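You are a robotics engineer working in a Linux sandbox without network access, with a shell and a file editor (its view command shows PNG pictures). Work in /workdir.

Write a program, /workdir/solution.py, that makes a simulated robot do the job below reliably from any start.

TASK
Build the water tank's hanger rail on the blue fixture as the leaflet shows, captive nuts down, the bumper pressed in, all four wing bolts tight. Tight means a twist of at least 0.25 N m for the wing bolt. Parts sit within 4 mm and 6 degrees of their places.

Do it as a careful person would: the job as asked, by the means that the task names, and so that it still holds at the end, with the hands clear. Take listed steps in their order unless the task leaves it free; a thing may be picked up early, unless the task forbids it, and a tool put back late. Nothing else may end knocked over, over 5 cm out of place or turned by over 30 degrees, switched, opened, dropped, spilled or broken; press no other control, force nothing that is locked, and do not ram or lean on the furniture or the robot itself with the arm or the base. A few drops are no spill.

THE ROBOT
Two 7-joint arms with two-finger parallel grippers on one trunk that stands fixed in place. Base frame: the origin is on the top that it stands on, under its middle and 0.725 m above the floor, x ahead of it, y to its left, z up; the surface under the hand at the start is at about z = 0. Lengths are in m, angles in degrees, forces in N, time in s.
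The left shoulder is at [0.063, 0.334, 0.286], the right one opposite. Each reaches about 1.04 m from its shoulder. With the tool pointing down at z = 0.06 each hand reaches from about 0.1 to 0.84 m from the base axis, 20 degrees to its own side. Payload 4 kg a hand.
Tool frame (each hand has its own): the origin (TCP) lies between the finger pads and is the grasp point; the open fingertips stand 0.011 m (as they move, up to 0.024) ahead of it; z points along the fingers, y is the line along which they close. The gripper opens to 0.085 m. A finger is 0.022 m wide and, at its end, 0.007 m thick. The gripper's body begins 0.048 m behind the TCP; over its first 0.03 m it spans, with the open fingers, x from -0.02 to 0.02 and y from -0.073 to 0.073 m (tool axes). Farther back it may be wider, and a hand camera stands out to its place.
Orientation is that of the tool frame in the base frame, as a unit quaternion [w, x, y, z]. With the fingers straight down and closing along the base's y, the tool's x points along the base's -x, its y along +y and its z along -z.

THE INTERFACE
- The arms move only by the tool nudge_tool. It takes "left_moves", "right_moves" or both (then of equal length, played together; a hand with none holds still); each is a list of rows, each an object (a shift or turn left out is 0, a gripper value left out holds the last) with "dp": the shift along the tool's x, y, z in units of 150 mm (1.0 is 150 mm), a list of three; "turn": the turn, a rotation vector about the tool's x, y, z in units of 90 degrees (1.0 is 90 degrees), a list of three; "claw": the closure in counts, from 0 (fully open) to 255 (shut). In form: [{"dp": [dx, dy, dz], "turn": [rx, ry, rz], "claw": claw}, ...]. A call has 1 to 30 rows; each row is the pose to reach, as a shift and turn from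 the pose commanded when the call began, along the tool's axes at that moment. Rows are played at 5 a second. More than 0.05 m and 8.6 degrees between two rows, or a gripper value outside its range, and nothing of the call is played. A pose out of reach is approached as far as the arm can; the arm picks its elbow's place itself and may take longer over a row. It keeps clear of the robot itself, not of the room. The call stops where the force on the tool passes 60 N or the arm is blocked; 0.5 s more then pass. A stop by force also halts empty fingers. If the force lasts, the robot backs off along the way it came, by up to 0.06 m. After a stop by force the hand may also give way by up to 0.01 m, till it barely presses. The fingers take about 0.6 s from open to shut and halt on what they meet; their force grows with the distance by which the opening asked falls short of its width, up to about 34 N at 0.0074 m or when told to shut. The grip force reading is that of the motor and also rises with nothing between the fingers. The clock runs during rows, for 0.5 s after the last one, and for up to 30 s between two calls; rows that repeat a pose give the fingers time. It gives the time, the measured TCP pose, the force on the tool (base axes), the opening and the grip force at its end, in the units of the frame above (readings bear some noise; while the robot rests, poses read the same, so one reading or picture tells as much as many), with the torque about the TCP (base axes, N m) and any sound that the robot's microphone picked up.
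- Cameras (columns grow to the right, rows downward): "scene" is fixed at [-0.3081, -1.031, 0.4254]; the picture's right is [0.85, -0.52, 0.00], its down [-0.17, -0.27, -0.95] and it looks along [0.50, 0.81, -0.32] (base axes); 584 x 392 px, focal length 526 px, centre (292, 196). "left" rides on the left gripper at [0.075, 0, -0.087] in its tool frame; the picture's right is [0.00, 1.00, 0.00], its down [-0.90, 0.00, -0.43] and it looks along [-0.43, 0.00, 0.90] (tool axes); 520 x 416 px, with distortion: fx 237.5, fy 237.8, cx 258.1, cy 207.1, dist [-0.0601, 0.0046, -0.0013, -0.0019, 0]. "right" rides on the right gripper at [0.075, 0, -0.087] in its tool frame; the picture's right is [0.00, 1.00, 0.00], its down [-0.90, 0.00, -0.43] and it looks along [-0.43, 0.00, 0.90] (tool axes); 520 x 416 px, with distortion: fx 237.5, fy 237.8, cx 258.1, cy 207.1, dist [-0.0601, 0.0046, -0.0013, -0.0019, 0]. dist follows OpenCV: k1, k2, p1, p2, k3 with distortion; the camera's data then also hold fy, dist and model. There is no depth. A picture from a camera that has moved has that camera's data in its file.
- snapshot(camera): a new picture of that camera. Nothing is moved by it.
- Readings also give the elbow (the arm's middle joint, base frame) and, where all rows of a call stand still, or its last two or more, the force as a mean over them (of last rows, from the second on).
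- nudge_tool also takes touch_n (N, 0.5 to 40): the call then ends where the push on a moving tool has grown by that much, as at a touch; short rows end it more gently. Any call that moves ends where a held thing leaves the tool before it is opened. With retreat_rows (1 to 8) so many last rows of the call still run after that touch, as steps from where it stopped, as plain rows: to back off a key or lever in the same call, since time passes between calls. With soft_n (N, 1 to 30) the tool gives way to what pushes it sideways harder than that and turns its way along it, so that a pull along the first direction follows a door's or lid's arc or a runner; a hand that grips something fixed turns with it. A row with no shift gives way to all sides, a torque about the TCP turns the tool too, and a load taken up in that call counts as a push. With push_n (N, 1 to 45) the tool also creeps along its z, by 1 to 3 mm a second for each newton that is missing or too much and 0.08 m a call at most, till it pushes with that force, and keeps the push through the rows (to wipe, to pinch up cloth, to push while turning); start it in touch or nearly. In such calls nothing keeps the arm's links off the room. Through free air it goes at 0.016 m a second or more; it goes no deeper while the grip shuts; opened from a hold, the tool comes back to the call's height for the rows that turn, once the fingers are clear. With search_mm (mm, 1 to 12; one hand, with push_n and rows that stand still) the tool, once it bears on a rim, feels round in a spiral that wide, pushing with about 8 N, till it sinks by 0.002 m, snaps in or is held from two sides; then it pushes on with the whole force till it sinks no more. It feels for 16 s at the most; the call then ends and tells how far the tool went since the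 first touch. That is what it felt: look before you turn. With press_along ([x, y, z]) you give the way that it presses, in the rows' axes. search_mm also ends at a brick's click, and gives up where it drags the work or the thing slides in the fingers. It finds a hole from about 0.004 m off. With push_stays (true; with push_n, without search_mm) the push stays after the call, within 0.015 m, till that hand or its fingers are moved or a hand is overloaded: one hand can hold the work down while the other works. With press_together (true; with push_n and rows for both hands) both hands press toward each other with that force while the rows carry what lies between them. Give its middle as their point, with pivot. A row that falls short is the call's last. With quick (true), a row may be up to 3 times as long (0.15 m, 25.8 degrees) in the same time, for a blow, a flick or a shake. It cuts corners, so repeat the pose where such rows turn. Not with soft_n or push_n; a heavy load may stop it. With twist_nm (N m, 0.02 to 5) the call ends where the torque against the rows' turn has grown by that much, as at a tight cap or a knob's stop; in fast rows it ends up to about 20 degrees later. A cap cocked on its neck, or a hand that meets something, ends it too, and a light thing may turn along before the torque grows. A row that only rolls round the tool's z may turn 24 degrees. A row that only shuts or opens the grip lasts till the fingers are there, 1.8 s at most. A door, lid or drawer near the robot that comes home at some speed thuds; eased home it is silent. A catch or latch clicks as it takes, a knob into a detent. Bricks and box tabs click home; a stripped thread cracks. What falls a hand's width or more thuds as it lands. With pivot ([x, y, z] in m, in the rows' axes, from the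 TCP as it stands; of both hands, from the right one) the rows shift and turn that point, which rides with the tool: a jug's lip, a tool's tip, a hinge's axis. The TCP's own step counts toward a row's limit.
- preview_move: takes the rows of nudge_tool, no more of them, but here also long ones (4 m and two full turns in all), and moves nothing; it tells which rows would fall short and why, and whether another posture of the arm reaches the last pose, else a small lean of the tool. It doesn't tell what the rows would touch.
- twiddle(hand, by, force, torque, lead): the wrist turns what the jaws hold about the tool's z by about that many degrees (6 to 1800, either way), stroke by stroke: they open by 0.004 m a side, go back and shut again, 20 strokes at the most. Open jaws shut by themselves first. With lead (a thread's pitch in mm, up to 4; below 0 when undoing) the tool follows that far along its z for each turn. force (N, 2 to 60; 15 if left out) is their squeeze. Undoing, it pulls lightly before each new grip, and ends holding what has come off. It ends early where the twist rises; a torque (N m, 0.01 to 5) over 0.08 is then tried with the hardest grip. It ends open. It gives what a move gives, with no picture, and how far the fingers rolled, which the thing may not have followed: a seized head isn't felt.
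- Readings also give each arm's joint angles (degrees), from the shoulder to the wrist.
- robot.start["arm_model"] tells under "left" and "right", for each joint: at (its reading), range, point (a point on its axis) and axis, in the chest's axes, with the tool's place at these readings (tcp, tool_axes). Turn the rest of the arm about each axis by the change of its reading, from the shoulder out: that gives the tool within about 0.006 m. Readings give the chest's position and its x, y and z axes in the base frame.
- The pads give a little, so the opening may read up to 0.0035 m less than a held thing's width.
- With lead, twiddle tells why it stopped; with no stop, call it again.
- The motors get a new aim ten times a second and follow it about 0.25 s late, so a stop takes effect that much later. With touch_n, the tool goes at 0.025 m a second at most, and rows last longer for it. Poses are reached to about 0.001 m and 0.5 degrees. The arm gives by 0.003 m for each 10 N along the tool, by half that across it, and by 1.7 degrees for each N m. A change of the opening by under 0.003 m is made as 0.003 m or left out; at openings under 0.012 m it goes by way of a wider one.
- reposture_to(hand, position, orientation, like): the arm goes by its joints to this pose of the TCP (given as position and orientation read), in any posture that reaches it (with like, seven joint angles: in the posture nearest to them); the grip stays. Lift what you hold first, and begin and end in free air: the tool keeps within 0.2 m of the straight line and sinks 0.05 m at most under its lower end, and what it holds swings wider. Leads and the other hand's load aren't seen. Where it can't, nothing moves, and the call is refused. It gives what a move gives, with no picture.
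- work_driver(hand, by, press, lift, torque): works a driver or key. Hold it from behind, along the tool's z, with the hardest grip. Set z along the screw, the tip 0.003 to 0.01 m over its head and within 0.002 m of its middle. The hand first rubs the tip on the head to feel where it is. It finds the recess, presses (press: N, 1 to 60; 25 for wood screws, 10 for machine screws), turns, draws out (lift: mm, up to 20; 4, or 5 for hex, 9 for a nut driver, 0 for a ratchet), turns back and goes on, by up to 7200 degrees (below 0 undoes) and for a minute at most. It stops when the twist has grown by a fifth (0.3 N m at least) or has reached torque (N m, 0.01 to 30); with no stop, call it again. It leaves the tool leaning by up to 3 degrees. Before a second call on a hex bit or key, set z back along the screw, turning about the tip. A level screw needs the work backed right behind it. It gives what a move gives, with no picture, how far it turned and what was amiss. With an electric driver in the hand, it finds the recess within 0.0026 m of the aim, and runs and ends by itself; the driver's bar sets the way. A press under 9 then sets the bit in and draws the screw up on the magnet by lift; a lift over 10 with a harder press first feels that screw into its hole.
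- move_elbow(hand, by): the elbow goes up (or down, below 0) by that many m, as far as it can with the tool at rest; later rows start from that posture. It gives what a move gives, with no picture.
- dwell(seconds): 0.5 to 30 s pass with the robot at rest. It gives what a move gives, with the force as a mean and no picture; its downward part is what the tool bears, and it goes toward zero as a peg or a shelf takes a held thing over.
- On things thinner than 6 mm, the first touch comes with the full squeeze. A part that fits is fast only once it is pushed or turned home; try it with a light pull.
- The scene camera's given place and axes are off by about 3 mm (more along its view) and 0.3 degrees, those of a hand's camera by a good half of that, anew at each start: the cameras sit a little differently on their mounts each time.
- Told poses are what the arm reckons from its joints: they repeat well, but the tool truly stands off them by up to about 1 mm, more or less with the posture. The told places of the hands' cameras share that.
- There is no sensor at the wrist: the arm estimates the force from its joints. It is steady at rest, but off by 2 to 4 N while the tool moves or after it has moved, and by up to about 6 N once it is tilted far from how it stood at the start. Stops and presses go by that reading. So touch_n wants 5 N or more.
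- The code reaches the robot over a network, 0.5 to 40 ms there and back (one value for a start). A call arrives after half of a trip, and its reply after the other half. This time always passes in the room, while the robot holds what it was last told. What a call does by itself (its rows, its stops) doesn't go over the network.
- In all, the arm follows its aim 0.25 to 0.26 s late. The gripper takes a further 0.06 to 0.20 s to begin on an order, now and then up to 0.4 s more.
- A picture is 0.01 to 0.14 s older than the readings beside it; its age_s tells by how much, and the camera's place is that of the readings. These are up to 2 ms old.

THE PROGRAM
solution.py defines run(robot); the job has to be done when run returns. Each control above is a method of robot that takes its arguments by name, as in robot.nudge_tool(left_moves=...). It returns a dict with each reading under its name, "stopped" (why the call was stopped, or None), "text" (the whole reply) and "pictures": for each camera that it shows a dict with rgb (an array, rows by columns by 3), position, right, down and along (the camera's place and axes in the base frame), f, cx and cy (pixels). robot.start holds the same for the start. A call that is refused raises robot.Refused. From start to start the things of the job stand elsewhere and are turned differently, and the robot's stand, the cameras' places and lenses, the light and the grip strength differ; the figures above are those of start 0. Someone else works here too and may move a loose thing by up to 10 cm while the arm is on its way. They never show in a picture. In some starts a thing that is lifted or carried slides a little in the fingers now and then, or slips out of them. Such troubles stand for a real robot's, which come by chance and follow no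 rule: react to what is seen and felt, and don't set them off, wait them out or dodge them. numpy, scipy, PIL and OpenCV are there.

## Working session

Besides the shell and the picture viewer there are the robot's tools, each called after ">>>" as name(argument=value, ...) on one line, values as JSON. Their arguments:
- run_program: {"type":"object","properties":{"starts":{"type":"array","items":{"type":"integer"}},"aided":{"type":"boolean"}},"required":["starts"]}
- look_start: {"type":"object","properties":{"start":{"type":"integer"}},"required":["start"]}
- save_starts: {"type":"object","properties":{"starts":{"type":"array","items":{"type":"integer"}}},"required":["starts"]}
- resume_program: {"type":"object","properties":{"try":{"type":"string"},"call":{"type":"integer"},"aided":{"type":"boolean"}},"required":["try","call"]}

Start 0 reads:
clock: 0.0
left_position: [0.5426, -0.0298, 0.2998]
left_orientation: [0.0, 0.0, 1.0, 0.0]
left_ft_force: [0.0, 0.0, 0.0]
left_torque: [0.0, 0.0, 0.0]
left_grip_width: 0.0852
left_grasp_force: 0.0
left_joint angles: [37.8, 43.2, 3.3, 43.8, -2.3, 93.1, 144.5]
left_elbow: [0.2909, 0.1579, 0.5933]
right_position: [0.0622, -0.6767, 0.3744]
right_orientation: [0.0, 0.0, 1.0, -0.001]
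right_ft_force: [0.0, 0.0, 0.0]
right_torque: [0.0, 0.0, 0.0]
right_grip_width: 0.0852
right_grasp_force: 0.2
right_joint angles: [-82.4, 4.3, 8.2, 89.7, -0.6, 86.0, -89.4]
right_elbow: [0.059, -0.3632, 0.705]
chest position: [-0.0001, 0.0, 0.2859]
chest axes: [[1.0, 0.0, 0.0], [0.0, 1.0, 0.0], [0.0, 0.0, 1.0]]
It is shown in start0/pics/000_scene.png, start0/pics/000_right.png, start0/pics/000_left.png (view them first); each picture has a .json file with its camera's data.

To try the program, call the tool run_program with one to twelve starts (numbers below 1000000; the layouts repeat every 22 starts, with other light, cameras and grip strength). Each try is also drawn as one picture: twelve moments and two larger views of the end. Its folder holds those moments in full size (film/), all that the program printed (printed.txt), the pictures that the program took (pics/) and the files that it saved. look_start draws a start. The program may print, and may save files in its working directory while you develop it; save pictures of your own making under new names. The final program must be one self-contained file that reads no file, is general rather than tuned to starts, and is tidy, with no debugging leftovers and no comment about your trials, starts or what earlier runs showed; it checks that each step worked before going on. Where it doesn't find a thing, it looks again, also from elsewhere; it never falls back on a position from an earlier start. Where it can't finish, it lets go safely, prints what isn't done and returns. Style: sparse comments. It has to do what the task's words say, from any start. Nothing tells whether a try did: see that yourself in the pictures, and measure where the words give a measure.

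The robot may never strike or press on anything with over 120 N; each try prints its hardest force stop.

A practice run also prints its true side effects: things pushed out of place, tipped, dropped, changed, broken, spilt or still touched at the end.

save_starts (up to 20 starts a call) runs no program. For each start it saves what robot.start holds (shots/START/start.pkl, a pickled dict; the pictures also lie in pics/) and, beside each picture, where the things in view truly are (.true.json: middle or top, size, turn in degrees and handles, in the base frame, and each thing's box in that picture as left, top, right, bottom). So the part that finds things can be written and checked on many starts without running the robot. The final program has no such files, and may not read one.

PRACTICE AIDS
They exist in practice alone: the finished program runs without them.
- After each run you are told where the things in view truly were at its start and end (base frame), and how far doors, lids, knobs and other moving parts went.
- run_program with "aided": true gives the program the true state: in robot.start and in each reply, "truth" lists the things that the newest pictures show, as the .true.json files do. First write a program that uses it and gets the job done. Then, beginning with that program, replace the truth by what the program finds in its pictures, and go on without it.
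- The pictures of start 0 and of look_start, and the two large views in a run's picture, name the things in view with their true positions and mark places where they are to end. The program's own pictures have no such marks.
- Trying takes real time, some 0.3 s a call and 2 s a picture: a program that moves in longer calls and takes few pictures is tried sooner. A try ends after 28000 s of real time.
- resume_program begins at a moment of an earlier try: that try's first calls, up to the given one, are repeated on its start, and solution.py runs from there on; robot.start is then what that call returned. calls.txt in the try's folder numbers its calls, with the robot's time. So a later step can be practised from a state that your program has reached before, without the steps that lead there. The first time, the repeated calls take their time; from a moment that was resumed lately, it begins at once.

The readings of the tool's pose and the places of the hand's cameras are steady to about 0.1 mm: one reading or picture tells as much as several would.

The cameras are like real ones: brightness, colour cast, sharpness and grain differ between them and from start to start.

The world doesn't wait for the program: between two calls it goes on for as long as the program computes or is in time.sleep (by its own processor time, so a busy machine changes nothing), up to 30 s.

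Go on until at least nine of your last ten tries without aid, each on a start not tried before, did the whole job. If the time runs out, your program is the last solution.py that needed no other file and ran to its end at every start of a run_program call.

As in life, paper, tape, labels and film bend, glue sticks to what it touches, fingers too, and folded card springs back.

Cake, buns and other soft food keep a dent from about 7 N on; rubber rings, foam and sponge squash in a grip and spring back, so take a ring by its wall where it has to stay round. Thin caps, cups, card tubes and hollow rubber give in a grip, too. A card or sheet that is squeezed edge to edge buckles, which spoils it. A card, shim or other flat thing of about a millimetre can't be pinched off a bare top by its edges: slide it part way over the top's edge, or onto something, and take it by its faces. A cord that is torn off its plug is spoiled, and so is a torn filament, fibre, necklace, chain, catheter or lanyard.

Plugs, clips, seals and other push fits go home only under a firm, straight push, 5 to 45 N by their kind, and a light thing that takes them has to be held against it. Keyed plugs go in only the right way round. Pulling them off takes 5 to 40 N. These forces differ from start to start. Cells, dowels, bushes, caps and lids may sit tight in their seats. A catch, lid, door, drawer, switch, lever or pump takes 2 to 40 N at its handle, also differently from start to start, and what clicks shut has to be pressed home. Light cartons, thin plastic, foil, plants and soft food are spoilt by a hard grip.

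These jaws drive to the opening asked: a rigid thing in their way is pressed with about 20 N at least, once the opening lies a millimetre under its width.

```bash
cd /workdir; ls -laR . | head -50; for f in start0/pics/*.json; do echo $f; cat $f; echo; done; nproc; free -g; python3 -V
```

```text
.:
total 16
drwxr-xr-x  4 agent agent 4096 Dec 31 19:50 .
drwxr-xr-x 22 root  root  4096 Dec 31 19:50 ..
drwxr-xr-x  2 agent agent 4096 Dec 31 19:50 pics
drwxr-xr-x  3 agent agent 4096 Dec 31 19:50 start0

./pics:
total 8
drwxr-xr-x 2 agent agent 4096 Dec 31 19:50 .
drwxr-xr-x 4 agent agent 4096 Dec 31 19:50 ..

./start0:
total 12
drwxr-xr-x 3 agent agent 4096 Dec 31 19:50 .
drwxr-xr-x 4 agent agent 4096 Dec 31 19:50 ..
drwxr-xr-x 2 agent agent 4096 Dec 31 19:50 pics

./start0/pics:
total 912
drwxr-xr-x 2 agent agent   4096 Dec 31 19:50 .
drwxr-xr-x 3 agent agent   4096 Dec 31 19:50 ..
-rw-r--r-- 1 agent agent    273 Jan  1  1970 000_left.json
-rw-r--r-- 1 agent agent 288679 Jan  1  1970 000_left.png
-rw-r--r-- 1 agent agent    277 Jan  1  1970 000_right.json
-rw-r--r-- 1 agent agent 296537 Jan  1  1970 000_right.png
-rw-r--r-- 1 agent agent    199 Jan  1  1970 000_scene.json
-rw-r--r-- 1 agent agent 319952 Jan  1  1970 000_scene.png
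start0/pics/000_left.json
{"position": [0.4674, -0.03, 0.3877], "right": [0.0016, 1.0, 0.001], "down": [0.9028, -0.0018, 0.4302], "along": [0.4302, 0.0002, -0.9028], "f": 237.5, "cx": 258.1, "cy": 207.1, "fy": 237.8, "dist": [-0.0601, 0.0046, -0.0013, -0.0019, 0], "model": "radial", "age_s": 0.051}
start0/pics/000_right.json
{"position": [-0.0124, -0.6767, 0.4616], "right": [0.0014, 1.0, -0.0004], "down": [0.9027, -0.0012, 0.4304], "along": [0.4304, -0.001, -0.9027], "f": 237.5, "cx": 258.1, "cy": 207.1, "fy": 237.8, "dist": [-0.0601, 0.0046, -0.0013, -0.0019, 0], "model": "radial", "age_s": 0.05}
start0/pics/000_scene.json
{"position": [-0.3081, -1.031, 0.4254], "right": [0.8515, -0.5243, 0.0], "down": [-0.1662, -0.2699, -0.9485], "along": [0.4973, 0.8076, -0.3169], "f": 525.7, "cx": 292.0, "cy": 196.0, "age_s": 0.079}
2
               total        used        free      shared  buff/cache   available
Mem:               3           0           3           0           0           3
Swap:              0           0           0
Python 3.13.15
```

View /workdir/start0/pics/000_scene.png

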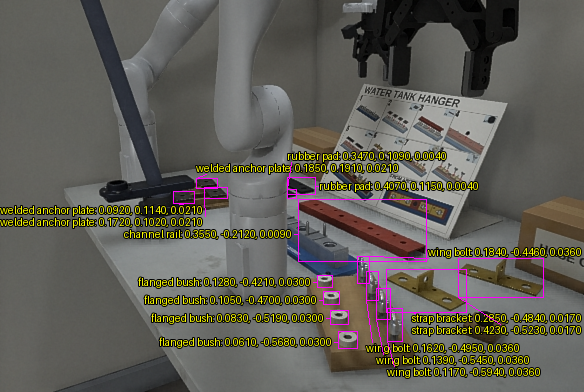

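View /workdir/start0/pics/000_left.png

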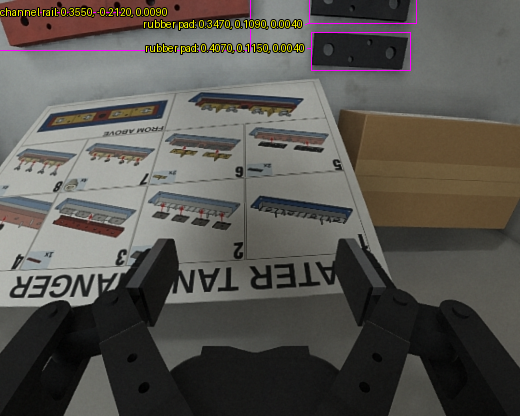

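View /workdir/start0/pics/000_right.png

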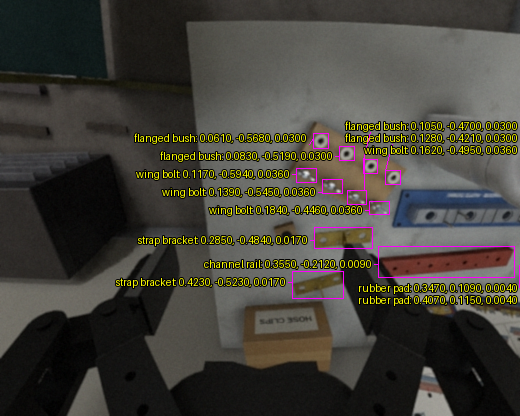

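>>> save_starts(starts=[0,1,2,3,4,5,6,7,8,9,10,11,12,13,14,15,16,17,18,19])

```text
shots/0: start.pkl, pics/000_scene.true.json, pics/000_right.true.json, pics/000_left.true.json
shots/1: start.pkl, pics/000_scene.true.json, pics/000_right.true.json, pics/000_left.true.json
shots/2: start.pkl, pics/000_scene.true.json, pics/000_right.true.json, pics/000_left.true.json
shots/3: start.pkl, pics/000_scene.true.json, pics/000_right.true.json, pics/000_left.true.json
shots/4: start.pkl, pics/000_scene.true.json, pics/000_right.true.json, pics/000_left.true.json
shots/5: start.pkl, pics/000_scene.true.json, pics/000_right.true.json, pics/000_left.true.json
shots/6: start.pkl, pics/000_scene.true.json, pics/000_right.true.json, pics/000_left.true.json
shots/7: start.pkl, pics/000_scene.true.json, pics/000_right.true.json, pics/000_left.true.json
shots/8: start.pkl, pics/000_scene.true.json, pics/000_right.true.json, pics/000_left.true.json
shots/9: start.pkl, pics/000_scene.true.json, pics/000_right.true.json, pics/000_left.true.json
shots/10: start.pkl, pics/000_scene.true.json, pics/000_right.true.json, pics/000_left.true.json
shots/11: start.pkl, pics/000_scene.true.json, pics/000_right.true.json, pics/000_left.true.json
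shots/12: start.pkl, pics/000_scene.true.json, pics/000_right.true.json, pics/000_left.true.json
shots/13: start.pkl, pics/000_scene.true.json, pics/000_right.true.json, pics/000_left.true.json
shots/14: start.pkl, pics/000_scene.true.json, pics/000_right.true.json, pics/000_left.true.json
shots/15: start.pkl, pics/000_scene.true.json, pics/000_right.true.json, pics/000_left.true.json
shots/16: start.pkl, pics/000_scene.true.json, pics/000_right.true.json, pics/000_left.true.json
shots/17: start.pkl, pics/000_scene.true.json, pics/000_right.true.json, pics/000_left.true.json
shots/18: start.pkl, pics/000_scene.true.json, pics/000_right.true.json, pics/000_left.true.json
shots/19: start.pkl, pics/000_scene.true.json, pics/000_right.true.json, pics/000_left.true.json
```

>>> save_starts(starts=[20,21])

```text
shots/20: start.pkl, pics/000_scene.true.json, pics/000_right.true.json, pics/000_left.true.json
shots/21: start.pkl, pics/000_scene.true.json, pics/000_right.true.json, pics/000_left.true.json
```

```bash
cd /workdir; ls -R shots/0; cat shots/0/pics/000_right.true.json; echo; python3 -c "
import pickle
d=pickle.load(open('shots/0/start.pkl','rb'))
for k,v in d.items():
    if k=='pictures':
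        for c,p in v.items(): print(c,{a:(b if a!='rgb' else b.shape) for a,b in p.items()})
    else: print(k,':',v)
"
```

```text
shots/0:
pics
start.pkl

shots/0/pics:
000_left.json
000_left.png
000_left.true.json
000_right.json
000_right.png
000_right.true.json
000_scene.json
000_scene.png
000_scene.true.json
{"time_s": 0.0, "things": [{"name": "welded anchor plate", "centre": [0.092, 0.114, 0.021], "size": [0.058, 0.04, 0.018], "yaw": -99.0, "tilt": 0, "foot_top_z": [0.013, 0.03]}, {"name": "welded anchor plate", "centre": [0.185, 0.191, 0.021], "size": [0.058, 0.04, 0.018], "yaw": -99.0, "tilt": 0, "foot_top_z": [0.013, 0.03]}, {"name": "welded anchor plate", "centre": [0.172, 0.102, 0.021], "size": [0.058, 0.04, 0.018], "yaw": -99.0, "tilt": 0, "foot_top_z": [0.013, 0.03]}, {"name": "channel rail", "centre": [0.355, -0.212, 0.009], "size": [0.34, 0.05, 0.018], "yaw": -86.0, "tilt": 0, "foot_top_z": [0.0, 0.018], "box": [378, 246, 514, 277]}, {"name": "rubber pad", "centre": [0.347, 0.109, 0.004], "size": [0.132, 0.04, 0.008], "yaw": -91.0, "tilt": 0, "foot_top_z": [0.0, 0.008], "box": [528, 250, 534, 261]}, {"name": "strap bracket", "centre": [0.285, -0.484, 0.017], "size": [0.132, 0.04, 0.034], "yaw": -83.0, "tilt": 0, "foot_top_z": [0.0, 0.034], "box": [314, 227, 372, 248]}, {"name": "rubber pad", "centre": [0.407, 0.115, 0.004], "size": [0.132, 0.04, 0.008], "yaw": -91.0, "tilt": 0, "foot_top_z": [0.0, 0.008], "box": [519, 265, 533, 280]}, {"name": "strap bracket", "centre": [0.423, -0.523, 0.017], "size": [0.132, 0.04, 0.034], "yaw": -71.0, "tilt": 0, "foot_top_z": [0.0, 0.034], "box": [292, 271, 343, 298]}, {"name": "flanged bush", "centre": [0.128, -0.421, 0.03], "size": [0.024, 0.024, 0.019], "yaw": -114.0, "tilt": 0, "foot_top_z": [0.02, 0.039], "box": [385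, 170, 400, 184]}, {"name": "flanged bush", "centre": [0.105, -0.47, 0.03], "size": [0.024, 0.024, 0.019], "yaw": -114.0, "tilt": 0, "foot_top_z": [0.02, 0.039], "box": [363, 159, 377, 173]}, {"name": "flanged bush", "centre": [0.083, -0.519, 0.03], "size": [0.024, 0.024, 0.019], "yaw": -114.0, "tilt": 0, "foot_top_z": [0.02, 0.039], "box": [339, 146, 354, 160]}, {"name": "flanged bush", "centre": [0.061, -0.568, 0.03], "size": [0.024, 0.024, 0.019], "yaw": -114.0, "tilt": 0, "foot_top_z": [0.02, 0.039], "box": [313, 133, 328, 148]}, {"name": "wing bolt", "centre": [0.184, -0.446, 0.036], "size": [0.039, 0.019, 0.06], "yaw": -114.0, "tilt": 0, "foot_top_z": [0.006, 0.066], "box": [369, 201, 389, 214]}, {"name": "wing bolt", "centre": [0.162, -0.495, 0.036], "size": [0.039, 0.019, 0.06], "yaw": -114.0, "tilt": 0, "foot_top_z": [0.006, 0.066], "box": [347, 190, 366, 204]}, {"name": "wing bolt", "centre": [0.139, -0.545, 0.036], "size": [0.039, 0.019, 0.06], "yaw": -114.0, "tilt": 0, "foot_top_z": [0.006, 0.066], "box": [322, 179, 342, 193]}, {"name": "wing bolt", "centre": [0.117, -0.594, 0.036], "size": [0.039, 0.019, 0.06], "yaw": -114.0, "tilt": 0, "foot_top_z": [0.006, 0.066], "box": [296, 168, 316, 182]}]}
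stopped : None
text : clock: 0.0
left_position: [0.5426, -0.0298, 0.2998]
left_orientation: [0.0, 0.0, 1.0, 0.0]
left_ft_force: [0.0, 0.0, 0.0]
left_torque: [0.0, 0.0, 0.0]
left_grip_width: 0.0852
left_grasp_force: 0.0
left_joint angles: [37.8, 43.2, 3.3, 43.8, -2.3, 93.1, 144.5]
left_elbow: [0.2909, 0.1579, 0.5933]
right_position: [0.0622, -0.6767, 0.3744]
right_orientation: [0.0, 0.0, 1.0, -0.001]
right_ft_force: [0.0, 0.0, 0.0]
right_torque: [0.0, 0.0, 0.0]
right_grip_width: 0.0852
right_grasp_force: 0.2
right_joint angles: [-82.4, 4.3, 8.2, 89.7, -0.6, 86.0, -89.4]
right_elbow: [0.059, -0.3632, 0.705]
chest position: [-0.0001, 0.0, 0.2859]
chest axes: [[1.0, 0.0, 0.0], [0.0, 1.0, 0.0], [0.0, 0.0, 1.0]]
clock : 0.0
left_position : [0.5426, -0.0298, 0.2998]
left_orientation : [0.0, 0.0, 1.0, 0.0]
left_ft_force : [0.0, 0.0, 0.0]
left_torque : [0.0, 0.0, 0.0]
left_grip_width : 0.0852
left_grasp_force : 0.0
left_joint angles : [37.8, 43.2, 3.3, 43.8, -2.3, 93.1, 144.5]
left_elbow : [0.2909, 0.1579, 0.5933]
right_position : [0.0622, -0.6767, 0.3744]
right_orientation : [0.0, 0.0, 1.0, -0.001]
right_ft_force : [0.0, 0.0, 0.0]
right_torque : [0.0, 0.0, 0.0]
right_grip_width : 0.0852
right_grasp_force : 0.2
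right_joint angles : [-82.4, 4.3, 8.2, 89.7, -0.6, 86.0, -89.4]
right_elbow : [0.059, -0.3632, 0.705]
chest position : [-0.0001, 0.0, 0.2859]
chest axes : [[1.0, 0.0, 0.0], [0.0, 1.0, 0.0], [0.0, 0.0, 1.0]]
scene {'position': array([-0.3081, -1.031 ,  0.4254]), 'right': array([ 0.8515, -0.5243,  0.    ]), 'down': array([-0.1662, -0.2699, -0.9485]), 'along': array([ 0.4973,  0.8076, -0.3169]), 'f': 525.7, 'cx': 292.0, 'cy': 196.0, 'age_s': 0.079, 'rgb': (392, 584, 3)}
right {'position': array([-0.0124, -0.6767,  0.4616]), 'right': array([ 1.4e-03,  1.0e+00, -4.0e-04]), 'down': array([ 0.9027, -0.0012,  0.4304]), 'along': array([ 0.4304, -0.001 , -0.9027]), 'f': 237.5, 'cx': 258.1, 'cy': 207.1, 'fy': 237.8, 'dist': array([-0.0601,  0.0046, -0.0013, -0.0019,  0.    ]), 'model': 'radial', 'age_s': 0.05, 'rgb': (416, 520, 3)}
left {'position': array([ 0.4674, -0.03  ,  0.3877]), 'right': array([0.0016, 1.    , 0.001 ]), 'down': array([ 0.9028, -0.0018,  0.4302]), 'along': array([ 4.302e-01,  2.000e-04, -9.028e-01]), 'f': 237.5, 'cx': 258.1, 'cy': 207.1, 'fy': 237.8, 'dist': array([-0.0601,  0.0046, -0.0013, -0.0019,  0.    ]), 'model': 'radial', 'age_s': 0.051, 'rgb': (416, 520, 3)}
arm_model : {'left': {'at': [37.79, 43.16, 3.32, 43.78, -2.26, 93.13, 144.51], 'range': [[-175.0, 175.0], [-126.0, 126.0], [-175.0, 175.0], [2.0, 145.0], [-175.0, 175.0], [-117.0, 117.0], [-175.0, 175.0]], 'point': [[0.06, 0.33, -0.1283], [0.0633, 0.3342, 0.0], [0.1809, 0.2511, 0.1535], [0.291, 0.1577, 0.3067], [0.4568, 0.0317, 0.3178], [0.5428, -0.0298, 0.3235], [0.5426, -0.0299, 0.156]], 'axis': [[0.0, 0.0, -1.0], [0.6127, 0.7903, 0.0], [0.5406, -0.4191, 0.7294], [0.5783, 0.8149, 0.0396], [0.813, -0.5797, 0.0542], [0.5805, 0.8143, 0.0002], [-0.0002, 0.0004, -1.0]], 'slides': [False, False, False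, False, False, False, False], 'tcp': [0.5426, -0.0298, 0.014], 'tool_axes': [[-1.0, 0.0, 0.0002], [0.0, 1.0, 0.0004], [-0.0002, 0.0004, -1.0]]}, 'right': {'at': [-82.42, 4.27, 8.2, 89.67, -0.61, 86.05, -89.37], 'range': [[-175.0, 175.0], [-126.0, 126.0], [-175.0, 175.0], [2.0, 145.0], [-175.0, 175.0], [-117.0, 117.0], [-175.0, 175.0]], 'point': [[0.06, -0.33, -0.1283], [0.0547, -0.3307, 0.0], [0.0504, -0.3471, 0.2098], [0.0589, -0.3627, 0.4196], [0.0629, -0.5707, 0.4053], [0.0619, -0.6763, 0.3982], [0.0621, -0.6765, 0.2307]], 'axis': [[0.0, 0.0, 1.0], [0.9913, 0.1319, 0.0], [-0.0098, 0.0738, -0.9972], [0.9999, -0.0105, -0.0106], [0.0112, 0.9976, 0.0679], [0.9999, -0.0112, 0.0], [0.0, 0.0011, 1.0]], 'slides': [False, False, False, False, False, False, False], 'tcp': [0.0621, -0.6767, 0.0887], 'tool_axes': [[-1.0, 0.0002, 0.0], [0.0002, 1.0, -0.0011], [0.0, -0.0011, -1.0]]}}
```

```bash
cd /workdir; cat > show.py <<'E'
import json,glob,sys
for s in range(22):
    things={}
    for c in ['scene','right','left']:
        d=json.load(open(f'shots/{s}/pics/000_{c}.true.json'))
        for t in d['things']:
            things[(t['name'],tuple(t['centre']))]=t
    print('start',s)
    by={}
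    for (n,c),t in things.items(): by.setdefault(n,[]).append((c[0],c[1],t['yaw']))
    for n in sorted(by): print('   ',n,by[n], [t['size'] for (m,c),t in things.items() if m==n][0])
E
python3 show.py | head -120
```

```text
start 0
    channel rail [(0.355, -0.212, -86.0)] [0.34, 0.05, 0.018]
    flanged bush [(0.128, -0.421, -114.0), (0.105, -0.47, -114.0), (0.083, -0.519, -114.0), (0.061, -0.568, -114.0)] [0.024, 0.024, 0.019]
    rubber pad [(0.347, 0.109, -91.0), (0.407, 0.115, -91.0)] [0.132, 0.04, 0.008]
    strap bracket [(0.285, -0.484, -83.0), (0.423, -0.523, -71.0)] [0.132, 0.04, 0.034]
    welded anchor plate [(0.092, 0.114, -99.0), (0.185, 0.191, -99.0), (0.172, 0.102, -99.0)] [0.058, 0.04, 0.018]
    wing bolt [(0.184, -0.446, -114.0), (0.162, -0.495, -114.0), (0.139, -0.545, -114.0), (0.117, -0.594, -114.0)] [0.039, 0.019, 0.06]
start 1
    channel rail [(0.355, 0.246, -88.0)] [0.34, 0.05, 0.018]
    flanged bush [(0.178, -0.042, -108.0), (0.161, -0.094, -108.0), (0.144, -0.145, -108.0), (0.127, -0.196, -108.0)] [0.024, 0.024, 0.019]
    rubber pad [(0.321, 0.529, -102.0), (0.42, 0.565, -85.0)] [0.132, 0.04, 0.008]
    strap bracket [(0.328, -0.036, -97.0), (0.427, -0.111, -108.0)] [0.132, 0.04, 0.034]
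    welded anchor plate [(0.157, 0.634, -116.0), (0.118, 0.553, -116.0), (0.229, 0.598, -116.0)] [0.058, 0.04, 0.018]
    wing bolt [(0.236, -0.062, -108.0), (0.22, -0.113, -108.0), (0.203, -0.164, -108.0), (0.186, -0.216, -108.0)] [0.039, 0.019, 0.06]
start 2
    channel rail [(0.311, 0.176, -87.0)] [0.34, 0.05, 0.018]
    flanged bush [(0.159, -0.066, -92.0), (0.157, -0.12, -92.0), (0.156, -0.174, -92.0), (0.154, -0.227, -92.0)] [0.024, 0.024, 0.019]
    rubber pad [(0.302, 0.437, -67.0), (0.409, 0.392, -89.0)] [0.132, 0.04, 0.008]
    strap bracket [(0.298, -0.088, -93.0), (0.394, -0.066, -89.0)] [0.132, 0.04, 0.034]
    welded anchor plate [(0.102, 0.588, -119.0), (0.058, 0.509, -119.0), (0.172, 0.549, -119.0), (0.128, 0.47, -119.0)] [0.058, 0.04, 0.018]
    wing bolt [(0.221, -0.067, -92.0), (0.219, -0.121, -92.0), (0.218, -0.175, -92.0)] [0.039, 0.019, 0.06]
start 3
    channel rail [(0.336, -0.203, -93.0)] [0.34, 0.05, 0.018]
    flanged bush [(0.113, -0.436, -106.0), (0.099, -0.488, -106.0), (0.084, -0.54, -106.0), (0.07, -0.592, -106.0)] [0.024, 0.024, 0.019]
    rubber pad [(0.32, 0.104, -100.0), (0.43, 0.139, -108.0)] [0.132, 0.04, 0.008]
    strap bracket [(0.302, -0.463, -66.0), (0.421, -0.477, -85.0)] [0.132, 0.04, 0.034]
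    welded anchor plate [(0.112, 0.197, -88.0), (0.115, 0.107, -88.0), (0.192, 0.199, -88.0), (0.195, 0.109, -88.0)] [0.058, 0.04, 0.018]
    wing bolt [(0.173, -0.453, -106.0), (0.159, -0.505, -106.0), (0.144, -0.557, -106.0)] [0.039, 0.019, 0.06]
start 4
    channel rail [(0.307, 0.249, -86.0)] [0.34, 0.05, 0.018]
    flanged bush [(0.175, -0.054, -101.0), (0.165, -0.107, -101.0), (0.155, -0.16, -101.0), (0.145, -0.213, -101.0)] [0.024, 0.024, 0.019]
    rubber pad [(0.319, 0.528, -76.0), (0.416, 0.525, -116.0)] [0.132, 0.04, 0.008]
    strap bracket [(0.331, -0.067, -73.0), (0.421, -0.109, -82.0)] [0.132, 0.04, 0.034]
    welded anchor plate [(0.143, 0.584, -99.0), (0.129, 0.495, -99.0), (0.222, 0.572, -99.0), (0.208, 0.483, -99.0)] [0.058, 0.04, 0.018]
    wing bolt [(0.236, -0.066, -101.0), (0.226, -0.119, -101.0), (0.216, -0.172, -101.0)] [0.039, 0.019, 0.06]
start 5
    channel rail [(0.314, -0.168, -85.0)] [0.34, 0.05, 0.018]
    flanged bush [(0.139, -0.437, -78.0), (0.15, -0.49, -78.0), (0.161, -0.543, -78.0), (0.172, -0.596, -78.0)] [0.024, 0.024, 0.019]
    rubber pad [(0.328, 0.1, -92.0), (0.44, 0.152, -88.0)] [0.132, 0.04, 0.008]
    strap bracket [(0.338, -0.482, -92.0), (0.417, -0.499, -109.0)] [0.132, 0.04, 0.034]
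    welded anchor plate [(0.14, 0.171, -85.0), (0.147, 0.081, -85.0), (0.219, 0.177, -85.0), (0.226, 0.087, -85.0)] [0.058, 0.04, 0.018]
    wing bolt [(0.2, -0.425, -78.0), (0.211, -0.478, -78.0), (0.222, -0.531, -78.0)] [0.039, 0.019, 0.06]
start 6
    carton of tank straps [(0.565, 0.625, -92.0)] [0.26, 0.15, 0.1]
    channel rail [(0.314, 0.252, -95.0)] [0.34, 0.05, 0.018]
    flanged bush [(0.173, -0.023, -108.0), (0.156, -0.074, -108.0), (0.14, -0.125, -108.0), (0.123, -0.177, -108.0)] [0.024, 0.024, 0.019]
    rubber bumper [(0.349, -0.187, -80.0)] [0.024, 0.024, 0.02]
    rubber pad [(0.328, 0.542, -85.0), (0.397, 0.537, -93.0)] [0.132, 0.04, 0.008]
    strap bracket [(0.312, -0.045, -104.0), (0.435, -0.096, -77.0)] [0.132, 0.04, 0.034]
    welded anchor plate [(0.215, 0.535, -62.0)] [0.058, 0.04, 0.018]
    wing bolt [(0.232, -0.042, -108.0), (0.215, -0.093, -108.0), (0.199, -0.144, -108.0), (0.182, -0.196, -108.0)] [0.039, 0.019, 0.06]
start 7
    channel rail [(0.359, 0.235, -89.0)] [0.34, 0.05, 0.018]
    flanged bush [(0.141, -0.041, -101.0), (0.13, -0.094, -101.0), (0.119, -0.147, -101.0), (0.109, -0.2, -101.0)] [0.024, 0.024, 0.019]
    rubber pad [(0.347, 0.557, -92.0), (0.43, 0.454, -92.0)] [0.132, 0.04, 0.008]
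    strap bracket [(0.307, -0.054, -77.0), (0.403, -0.095, -101.0)] [0.132, 0.04, 0.034]
    welded anchor plate [(0.076, 0.577, -90.0), (0.076, 0.487, -90.0), (0.156, 0.577, -90.0), (0.156, 0.487, -90.0)] [0.058, 0.04, 0.018]
    wing bolt [(0.201, -0.053, -101.0), (0.191, -0.106, -101.0), (0.18, -0.159, -101.0)] [0.039, 0.019, 0.06]
start 8
    channel rail [(0.335, -0.22, -80.0)] [0.34, 0.05, 0.018]
    flanged bush [(0.123, -0.445, -112.0), (0.103, -0.495, -112.0), (0.083, -0.545, -112.0), (0.063, -0.595, -112.0)] [0.024, 0.024, 0.019]
    rubber pad [(0.336, 0.046, -101.0), (0.432, 0.073, -83.0)] [0.132, 0.04, 0.008]
    strap bracket [(0.262, -0.54, -97.0), (0.379, -0.503, -94.0)] [0.132, 0.04, 0.034]
    welded anchor plate [(0.165, 0.221, -90.0), (0.166, 0.131, -90.0), (0.245, 0.221, -90.0), (0.246, 0.131, -90.0)] [0.058, 0.04, 0.018]
    wing bolt [(0.181, -0.468, -112.0), (0.161, -0.518, -112.0), (0.14, -0.568, -112.0)] [0.039, 0.019, 0.06]
start 9
    channel rail [(0.305, 0.191, -88.0)] [0.34, 0.05, 0.018]
    flanged bush [(0.121, -0.061, -80.0), (0.131, -0.114, -80.0), (0.141, -0.167, -80.0), (0.15, -0.22, -80.0)] [0.024, 0.024, 0.019]
    rubber pad [(0.295, 0.571, -70.0), (0.416, 0.517, -111.0)] [0.132, 0.04, 0.008]
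    strap bracket [(0.309, -0.099, -70.0), (0.416, -0.109, -79.0)] [0.132, 0.04, 0.034]
    welded anchor plate [(0.074, 0.611, -123.0), (0.025, 0.536, -123.0), (0.141, 0.567, -123.0), (0.092, 0.492, -123.0)] [0.058, 0.04, 0.018]
    wing bolt [(0.182, -0.05, -80.0), (0.192, -0.103, -80.0), (0.202, -0.156, -80.0)] [0.039, 0.019, 0.06]
start 10
    channel rail [(0.341, -0.182, -82.0)] [0.34, 0.05, 0.018]
    flanged bush [(0.083, -0.415, -105.0), (0.068, -0.467, -105.0), (0.054, -0.519, -105.0), (0.04, -0.571, -105.0)] [0.024, 0.024, 0.019]
    rubber pad [(0.331, 0.154, -94.0), (0.413, 0.148, -79.0)] [0.132, 0.04, 0.008]
    strap bracket [(0.268, -0.543, -91.0), (0.37, -0.442, -71.0)] [0.132, 0.04, 0.034]
    welded anchor plate [(0.172, 0.234, -112.0), (0.139, 0.15, -112.0), (0.247, 0.204, -112.0), (0.214, 0.12, -112.0)] [0.058, 0.04, 0.018]
    wing bolt [(0.142, -0.431, -105.0), (0.128, -0.483, -105.0), (0.114, -0.535, -105.0)] [0.039, 0.019, 0.06]
start 11
    channel rail [(0.345, -0.151, -91.0)] [0.34, 0.05, 0.018]
    flanged bush [(0.164, -0.455, -128.0), (0.131, -0.497, -128.0), (0.097, -0.54, -128.0), (0.064, -0.582, -128.0)] [0.024, 0.024, 0.019]
    rubber pad [(0.347, 0.122, -87.0), (0.441, 0.151, -88.0)] [0.132, 0.04, 0.008]
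    strap bracket [(0.341, -0.441, -92.0), (0.411, -0.501, -94.0)] [0.132, 0.04, 0.034]
    welded anchor plate [(0.136, 0.169, -67.0), (0.171, 0.086, -67.0), (0.209, 0.2, -67.0), (0.245, 0.118, -67.0)] [0.058, 0.04, 0.018]
    wing bolt [(0.213, -0.493, -128.0), (0.18, -0.535, -128.0), (0.146, -0.578, -128.0)] [0.039, 0.019, 0.06]
start 12
    channel rail [(0.345, 0.247, -98.0)] [0.34, 0.05, 0.018]
    flanged bush [(0.21, -0.061, -101.0), (0.201, -0.114, -101.0), (0.191, -0.167, -101.0), (0.181, -0.22, -101.0)] [0.024, 0.024, 0.019]
    rubber pad [(0.275, 0.579, -107.0), (0.397, 0.568, -110.0)] [0.132, 0.04, 0.008]
    strap bracket [(0.342, -0.105, -86.0), (0.407, -0.103, -90.0)] [0.132, 0.04, 0.034]
    welded anchor plate [(0.059, 0.57, -57.0), (0.108, 0.494, -57.0), (0.127, 0.613, -57.0), (0.175, 0.537, -57.0)] [0.058, 0.04, 0.018]
    wing bolt [(0.271, -0.072, -101.0), (0.261, -0.125, -101.0), (0.252, -0.178, -101.0)] [0.039, 0.019, 0.06]
start 13
    channel rail [(0.344, -0.199, -89.0)] [0.34, 0.05, 0.018]
    flanged bush [(0.039, -0.46, -66.0), (0.061, -0.51, -66.0), (0.083, -0.559, -66.0), (0.105, -0.608, -66.0)] [0.024, 0.024, 0.019]
    rubber pad [(0.304, 0.145, -90.0), (0.394, 0.094, -107.0)] [0.132, 0.04, 0.008]
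    strap bracket [(0.25, -0.505, -103.0), (0.368, -0.453, -88.0)] [0.132, 0.04, 0.034]
    welded anchor plate [(0.147, 0.175, -96.0), (0.138, 0.086, -96.0), (0.227, 0.167, -96.0), (0.218, 0.077, -96.0)] [0.058, 0.04, 0.018]
    wing bolt [(0.095, -0.435, -66.0), (0.117, -0.484, -66.0), (0.14, -0.534, -66.0)] [0.039, 0.019, 0.06]
start 14
    channel rail [(0.357, 0.207, -87.0)] [0.34, 0.05, 0.018]
    flanged bush [(0.144, -0.031, -94.0), (0.14, -0.085, -94.0), (0.136, -0.139, -94.0), (0.132, -0.193, -94.0)] [0.024, 0.024, 0.019]
    rubber pad [(0.286, 0.561, -66.0), (0.432, 0.518, -76.0)] [0.132, 0.04, 0.008]
    strap bracket [(0.286, -0.05, -77.0), (0.405, -0.111, -96.0)] [0.132, 0.04, 0.034]
    welded anchor plate [(0.093, 0.611, -91.0), (0.092, 0.521, -91.0), (0.173, 0.61, -91.0)] [0.058, 0.04, 0.018]
    wing bolt [(0.206, -0.036, -94.0), (0.202, -0.09, -94.0), (0.198, -0.144, -94.0), (0.194, -0.197, -94.0)] [0.039, 0.019, 0.06]
start 15
    channel rail [(0.335, -0.217, -93.0)] [0.34, 0.05, 0.018]
    flanged bush [(0.05, -0.453, -68.0), (0.07, -0.503, -68.0), (0.091, -0.553, -68.0), (0.111, -0.603, -68.0)] [0.024, 0.024, 0.019]
    rubber pad [(0.277, 0.149, -102.0), (0.372, 0.189, -72.0)] [0.132, 0.04, 0.008]
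    strap bracket [(0.245, -0.498, -85.0), (0.322, -0.49, -97.0)] [0.132, 0.04, 0.034]
    welded anchor plate [(0.062, 0.203, -92.0), (0.142, 0.2, -92.0), (0.139, 0.11, -92.0)] [0.058, 0.04, 0.018]
    wing bolt [(0.107, -0.43, -68.0), (0.128, -0.48, -68.0), (0.148, -0.53, -68.0), (0.168, -0.58, -68.0)] [0.039, 0.019, 0.06]
start 16
    channel rail [(0.319, 0.191, -91.0)] [0.34, 0.05, 0.018]
    flanged bush [(0.122, -0.059, -75.0), (0.137, -0.111, -75.0), (0.151, -0.163, -75.0), (0.165, -0.215, -75.0)] [0.024, 0.024, 0.019]
    rubber pad [(0.323, 0.503, -78.0), (0.4, 0.542, -95.0)] [0.132, 0.04, 0.008]
    strap bracket [(0.309, -0.098, -95.0), (0.409, -0.117, -103.0)] [0.132, 0.04, 0.034]
    welded anchor plate [(0.143, 0.601, -104.0), (0.122, 0.513, -104.0), (0.221, 0.582, -104.0), (0.2, 0.494, -104.0)] [0.058, 0.04, 0.018]
```

```bash
cd /workdir; python3 -c "
from PIL import Image
import pickle,numpy as np
ims=[]
for s in range(6):
    d=pickle.load(open(f'shots/{s}/start.pkl','rb'))
    row=[]
    for c in ['scene','right','left']:
        a=d['pictures'][c]['rgb']
        b=np.zeros((416,a.shape[1],3),np.uint8); b[:a.shape[0]]=a[:416]
        row.append(b)
    ims.append(np.hstack(row))
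print([i.shape for i in ims])
Image.fromarray(np.vstack(ims[:3])).save('/tmp/a.png')
Image.fromarray(np.vstack(ims[3:])).save('/tmp/b.png')
"
```

```text
[(416, 1624, 3), (416, 1624, 3), (416, 1624, 3), (416, 1624, 3), (416, 1624, 3), (416, 1624, 3)]
```

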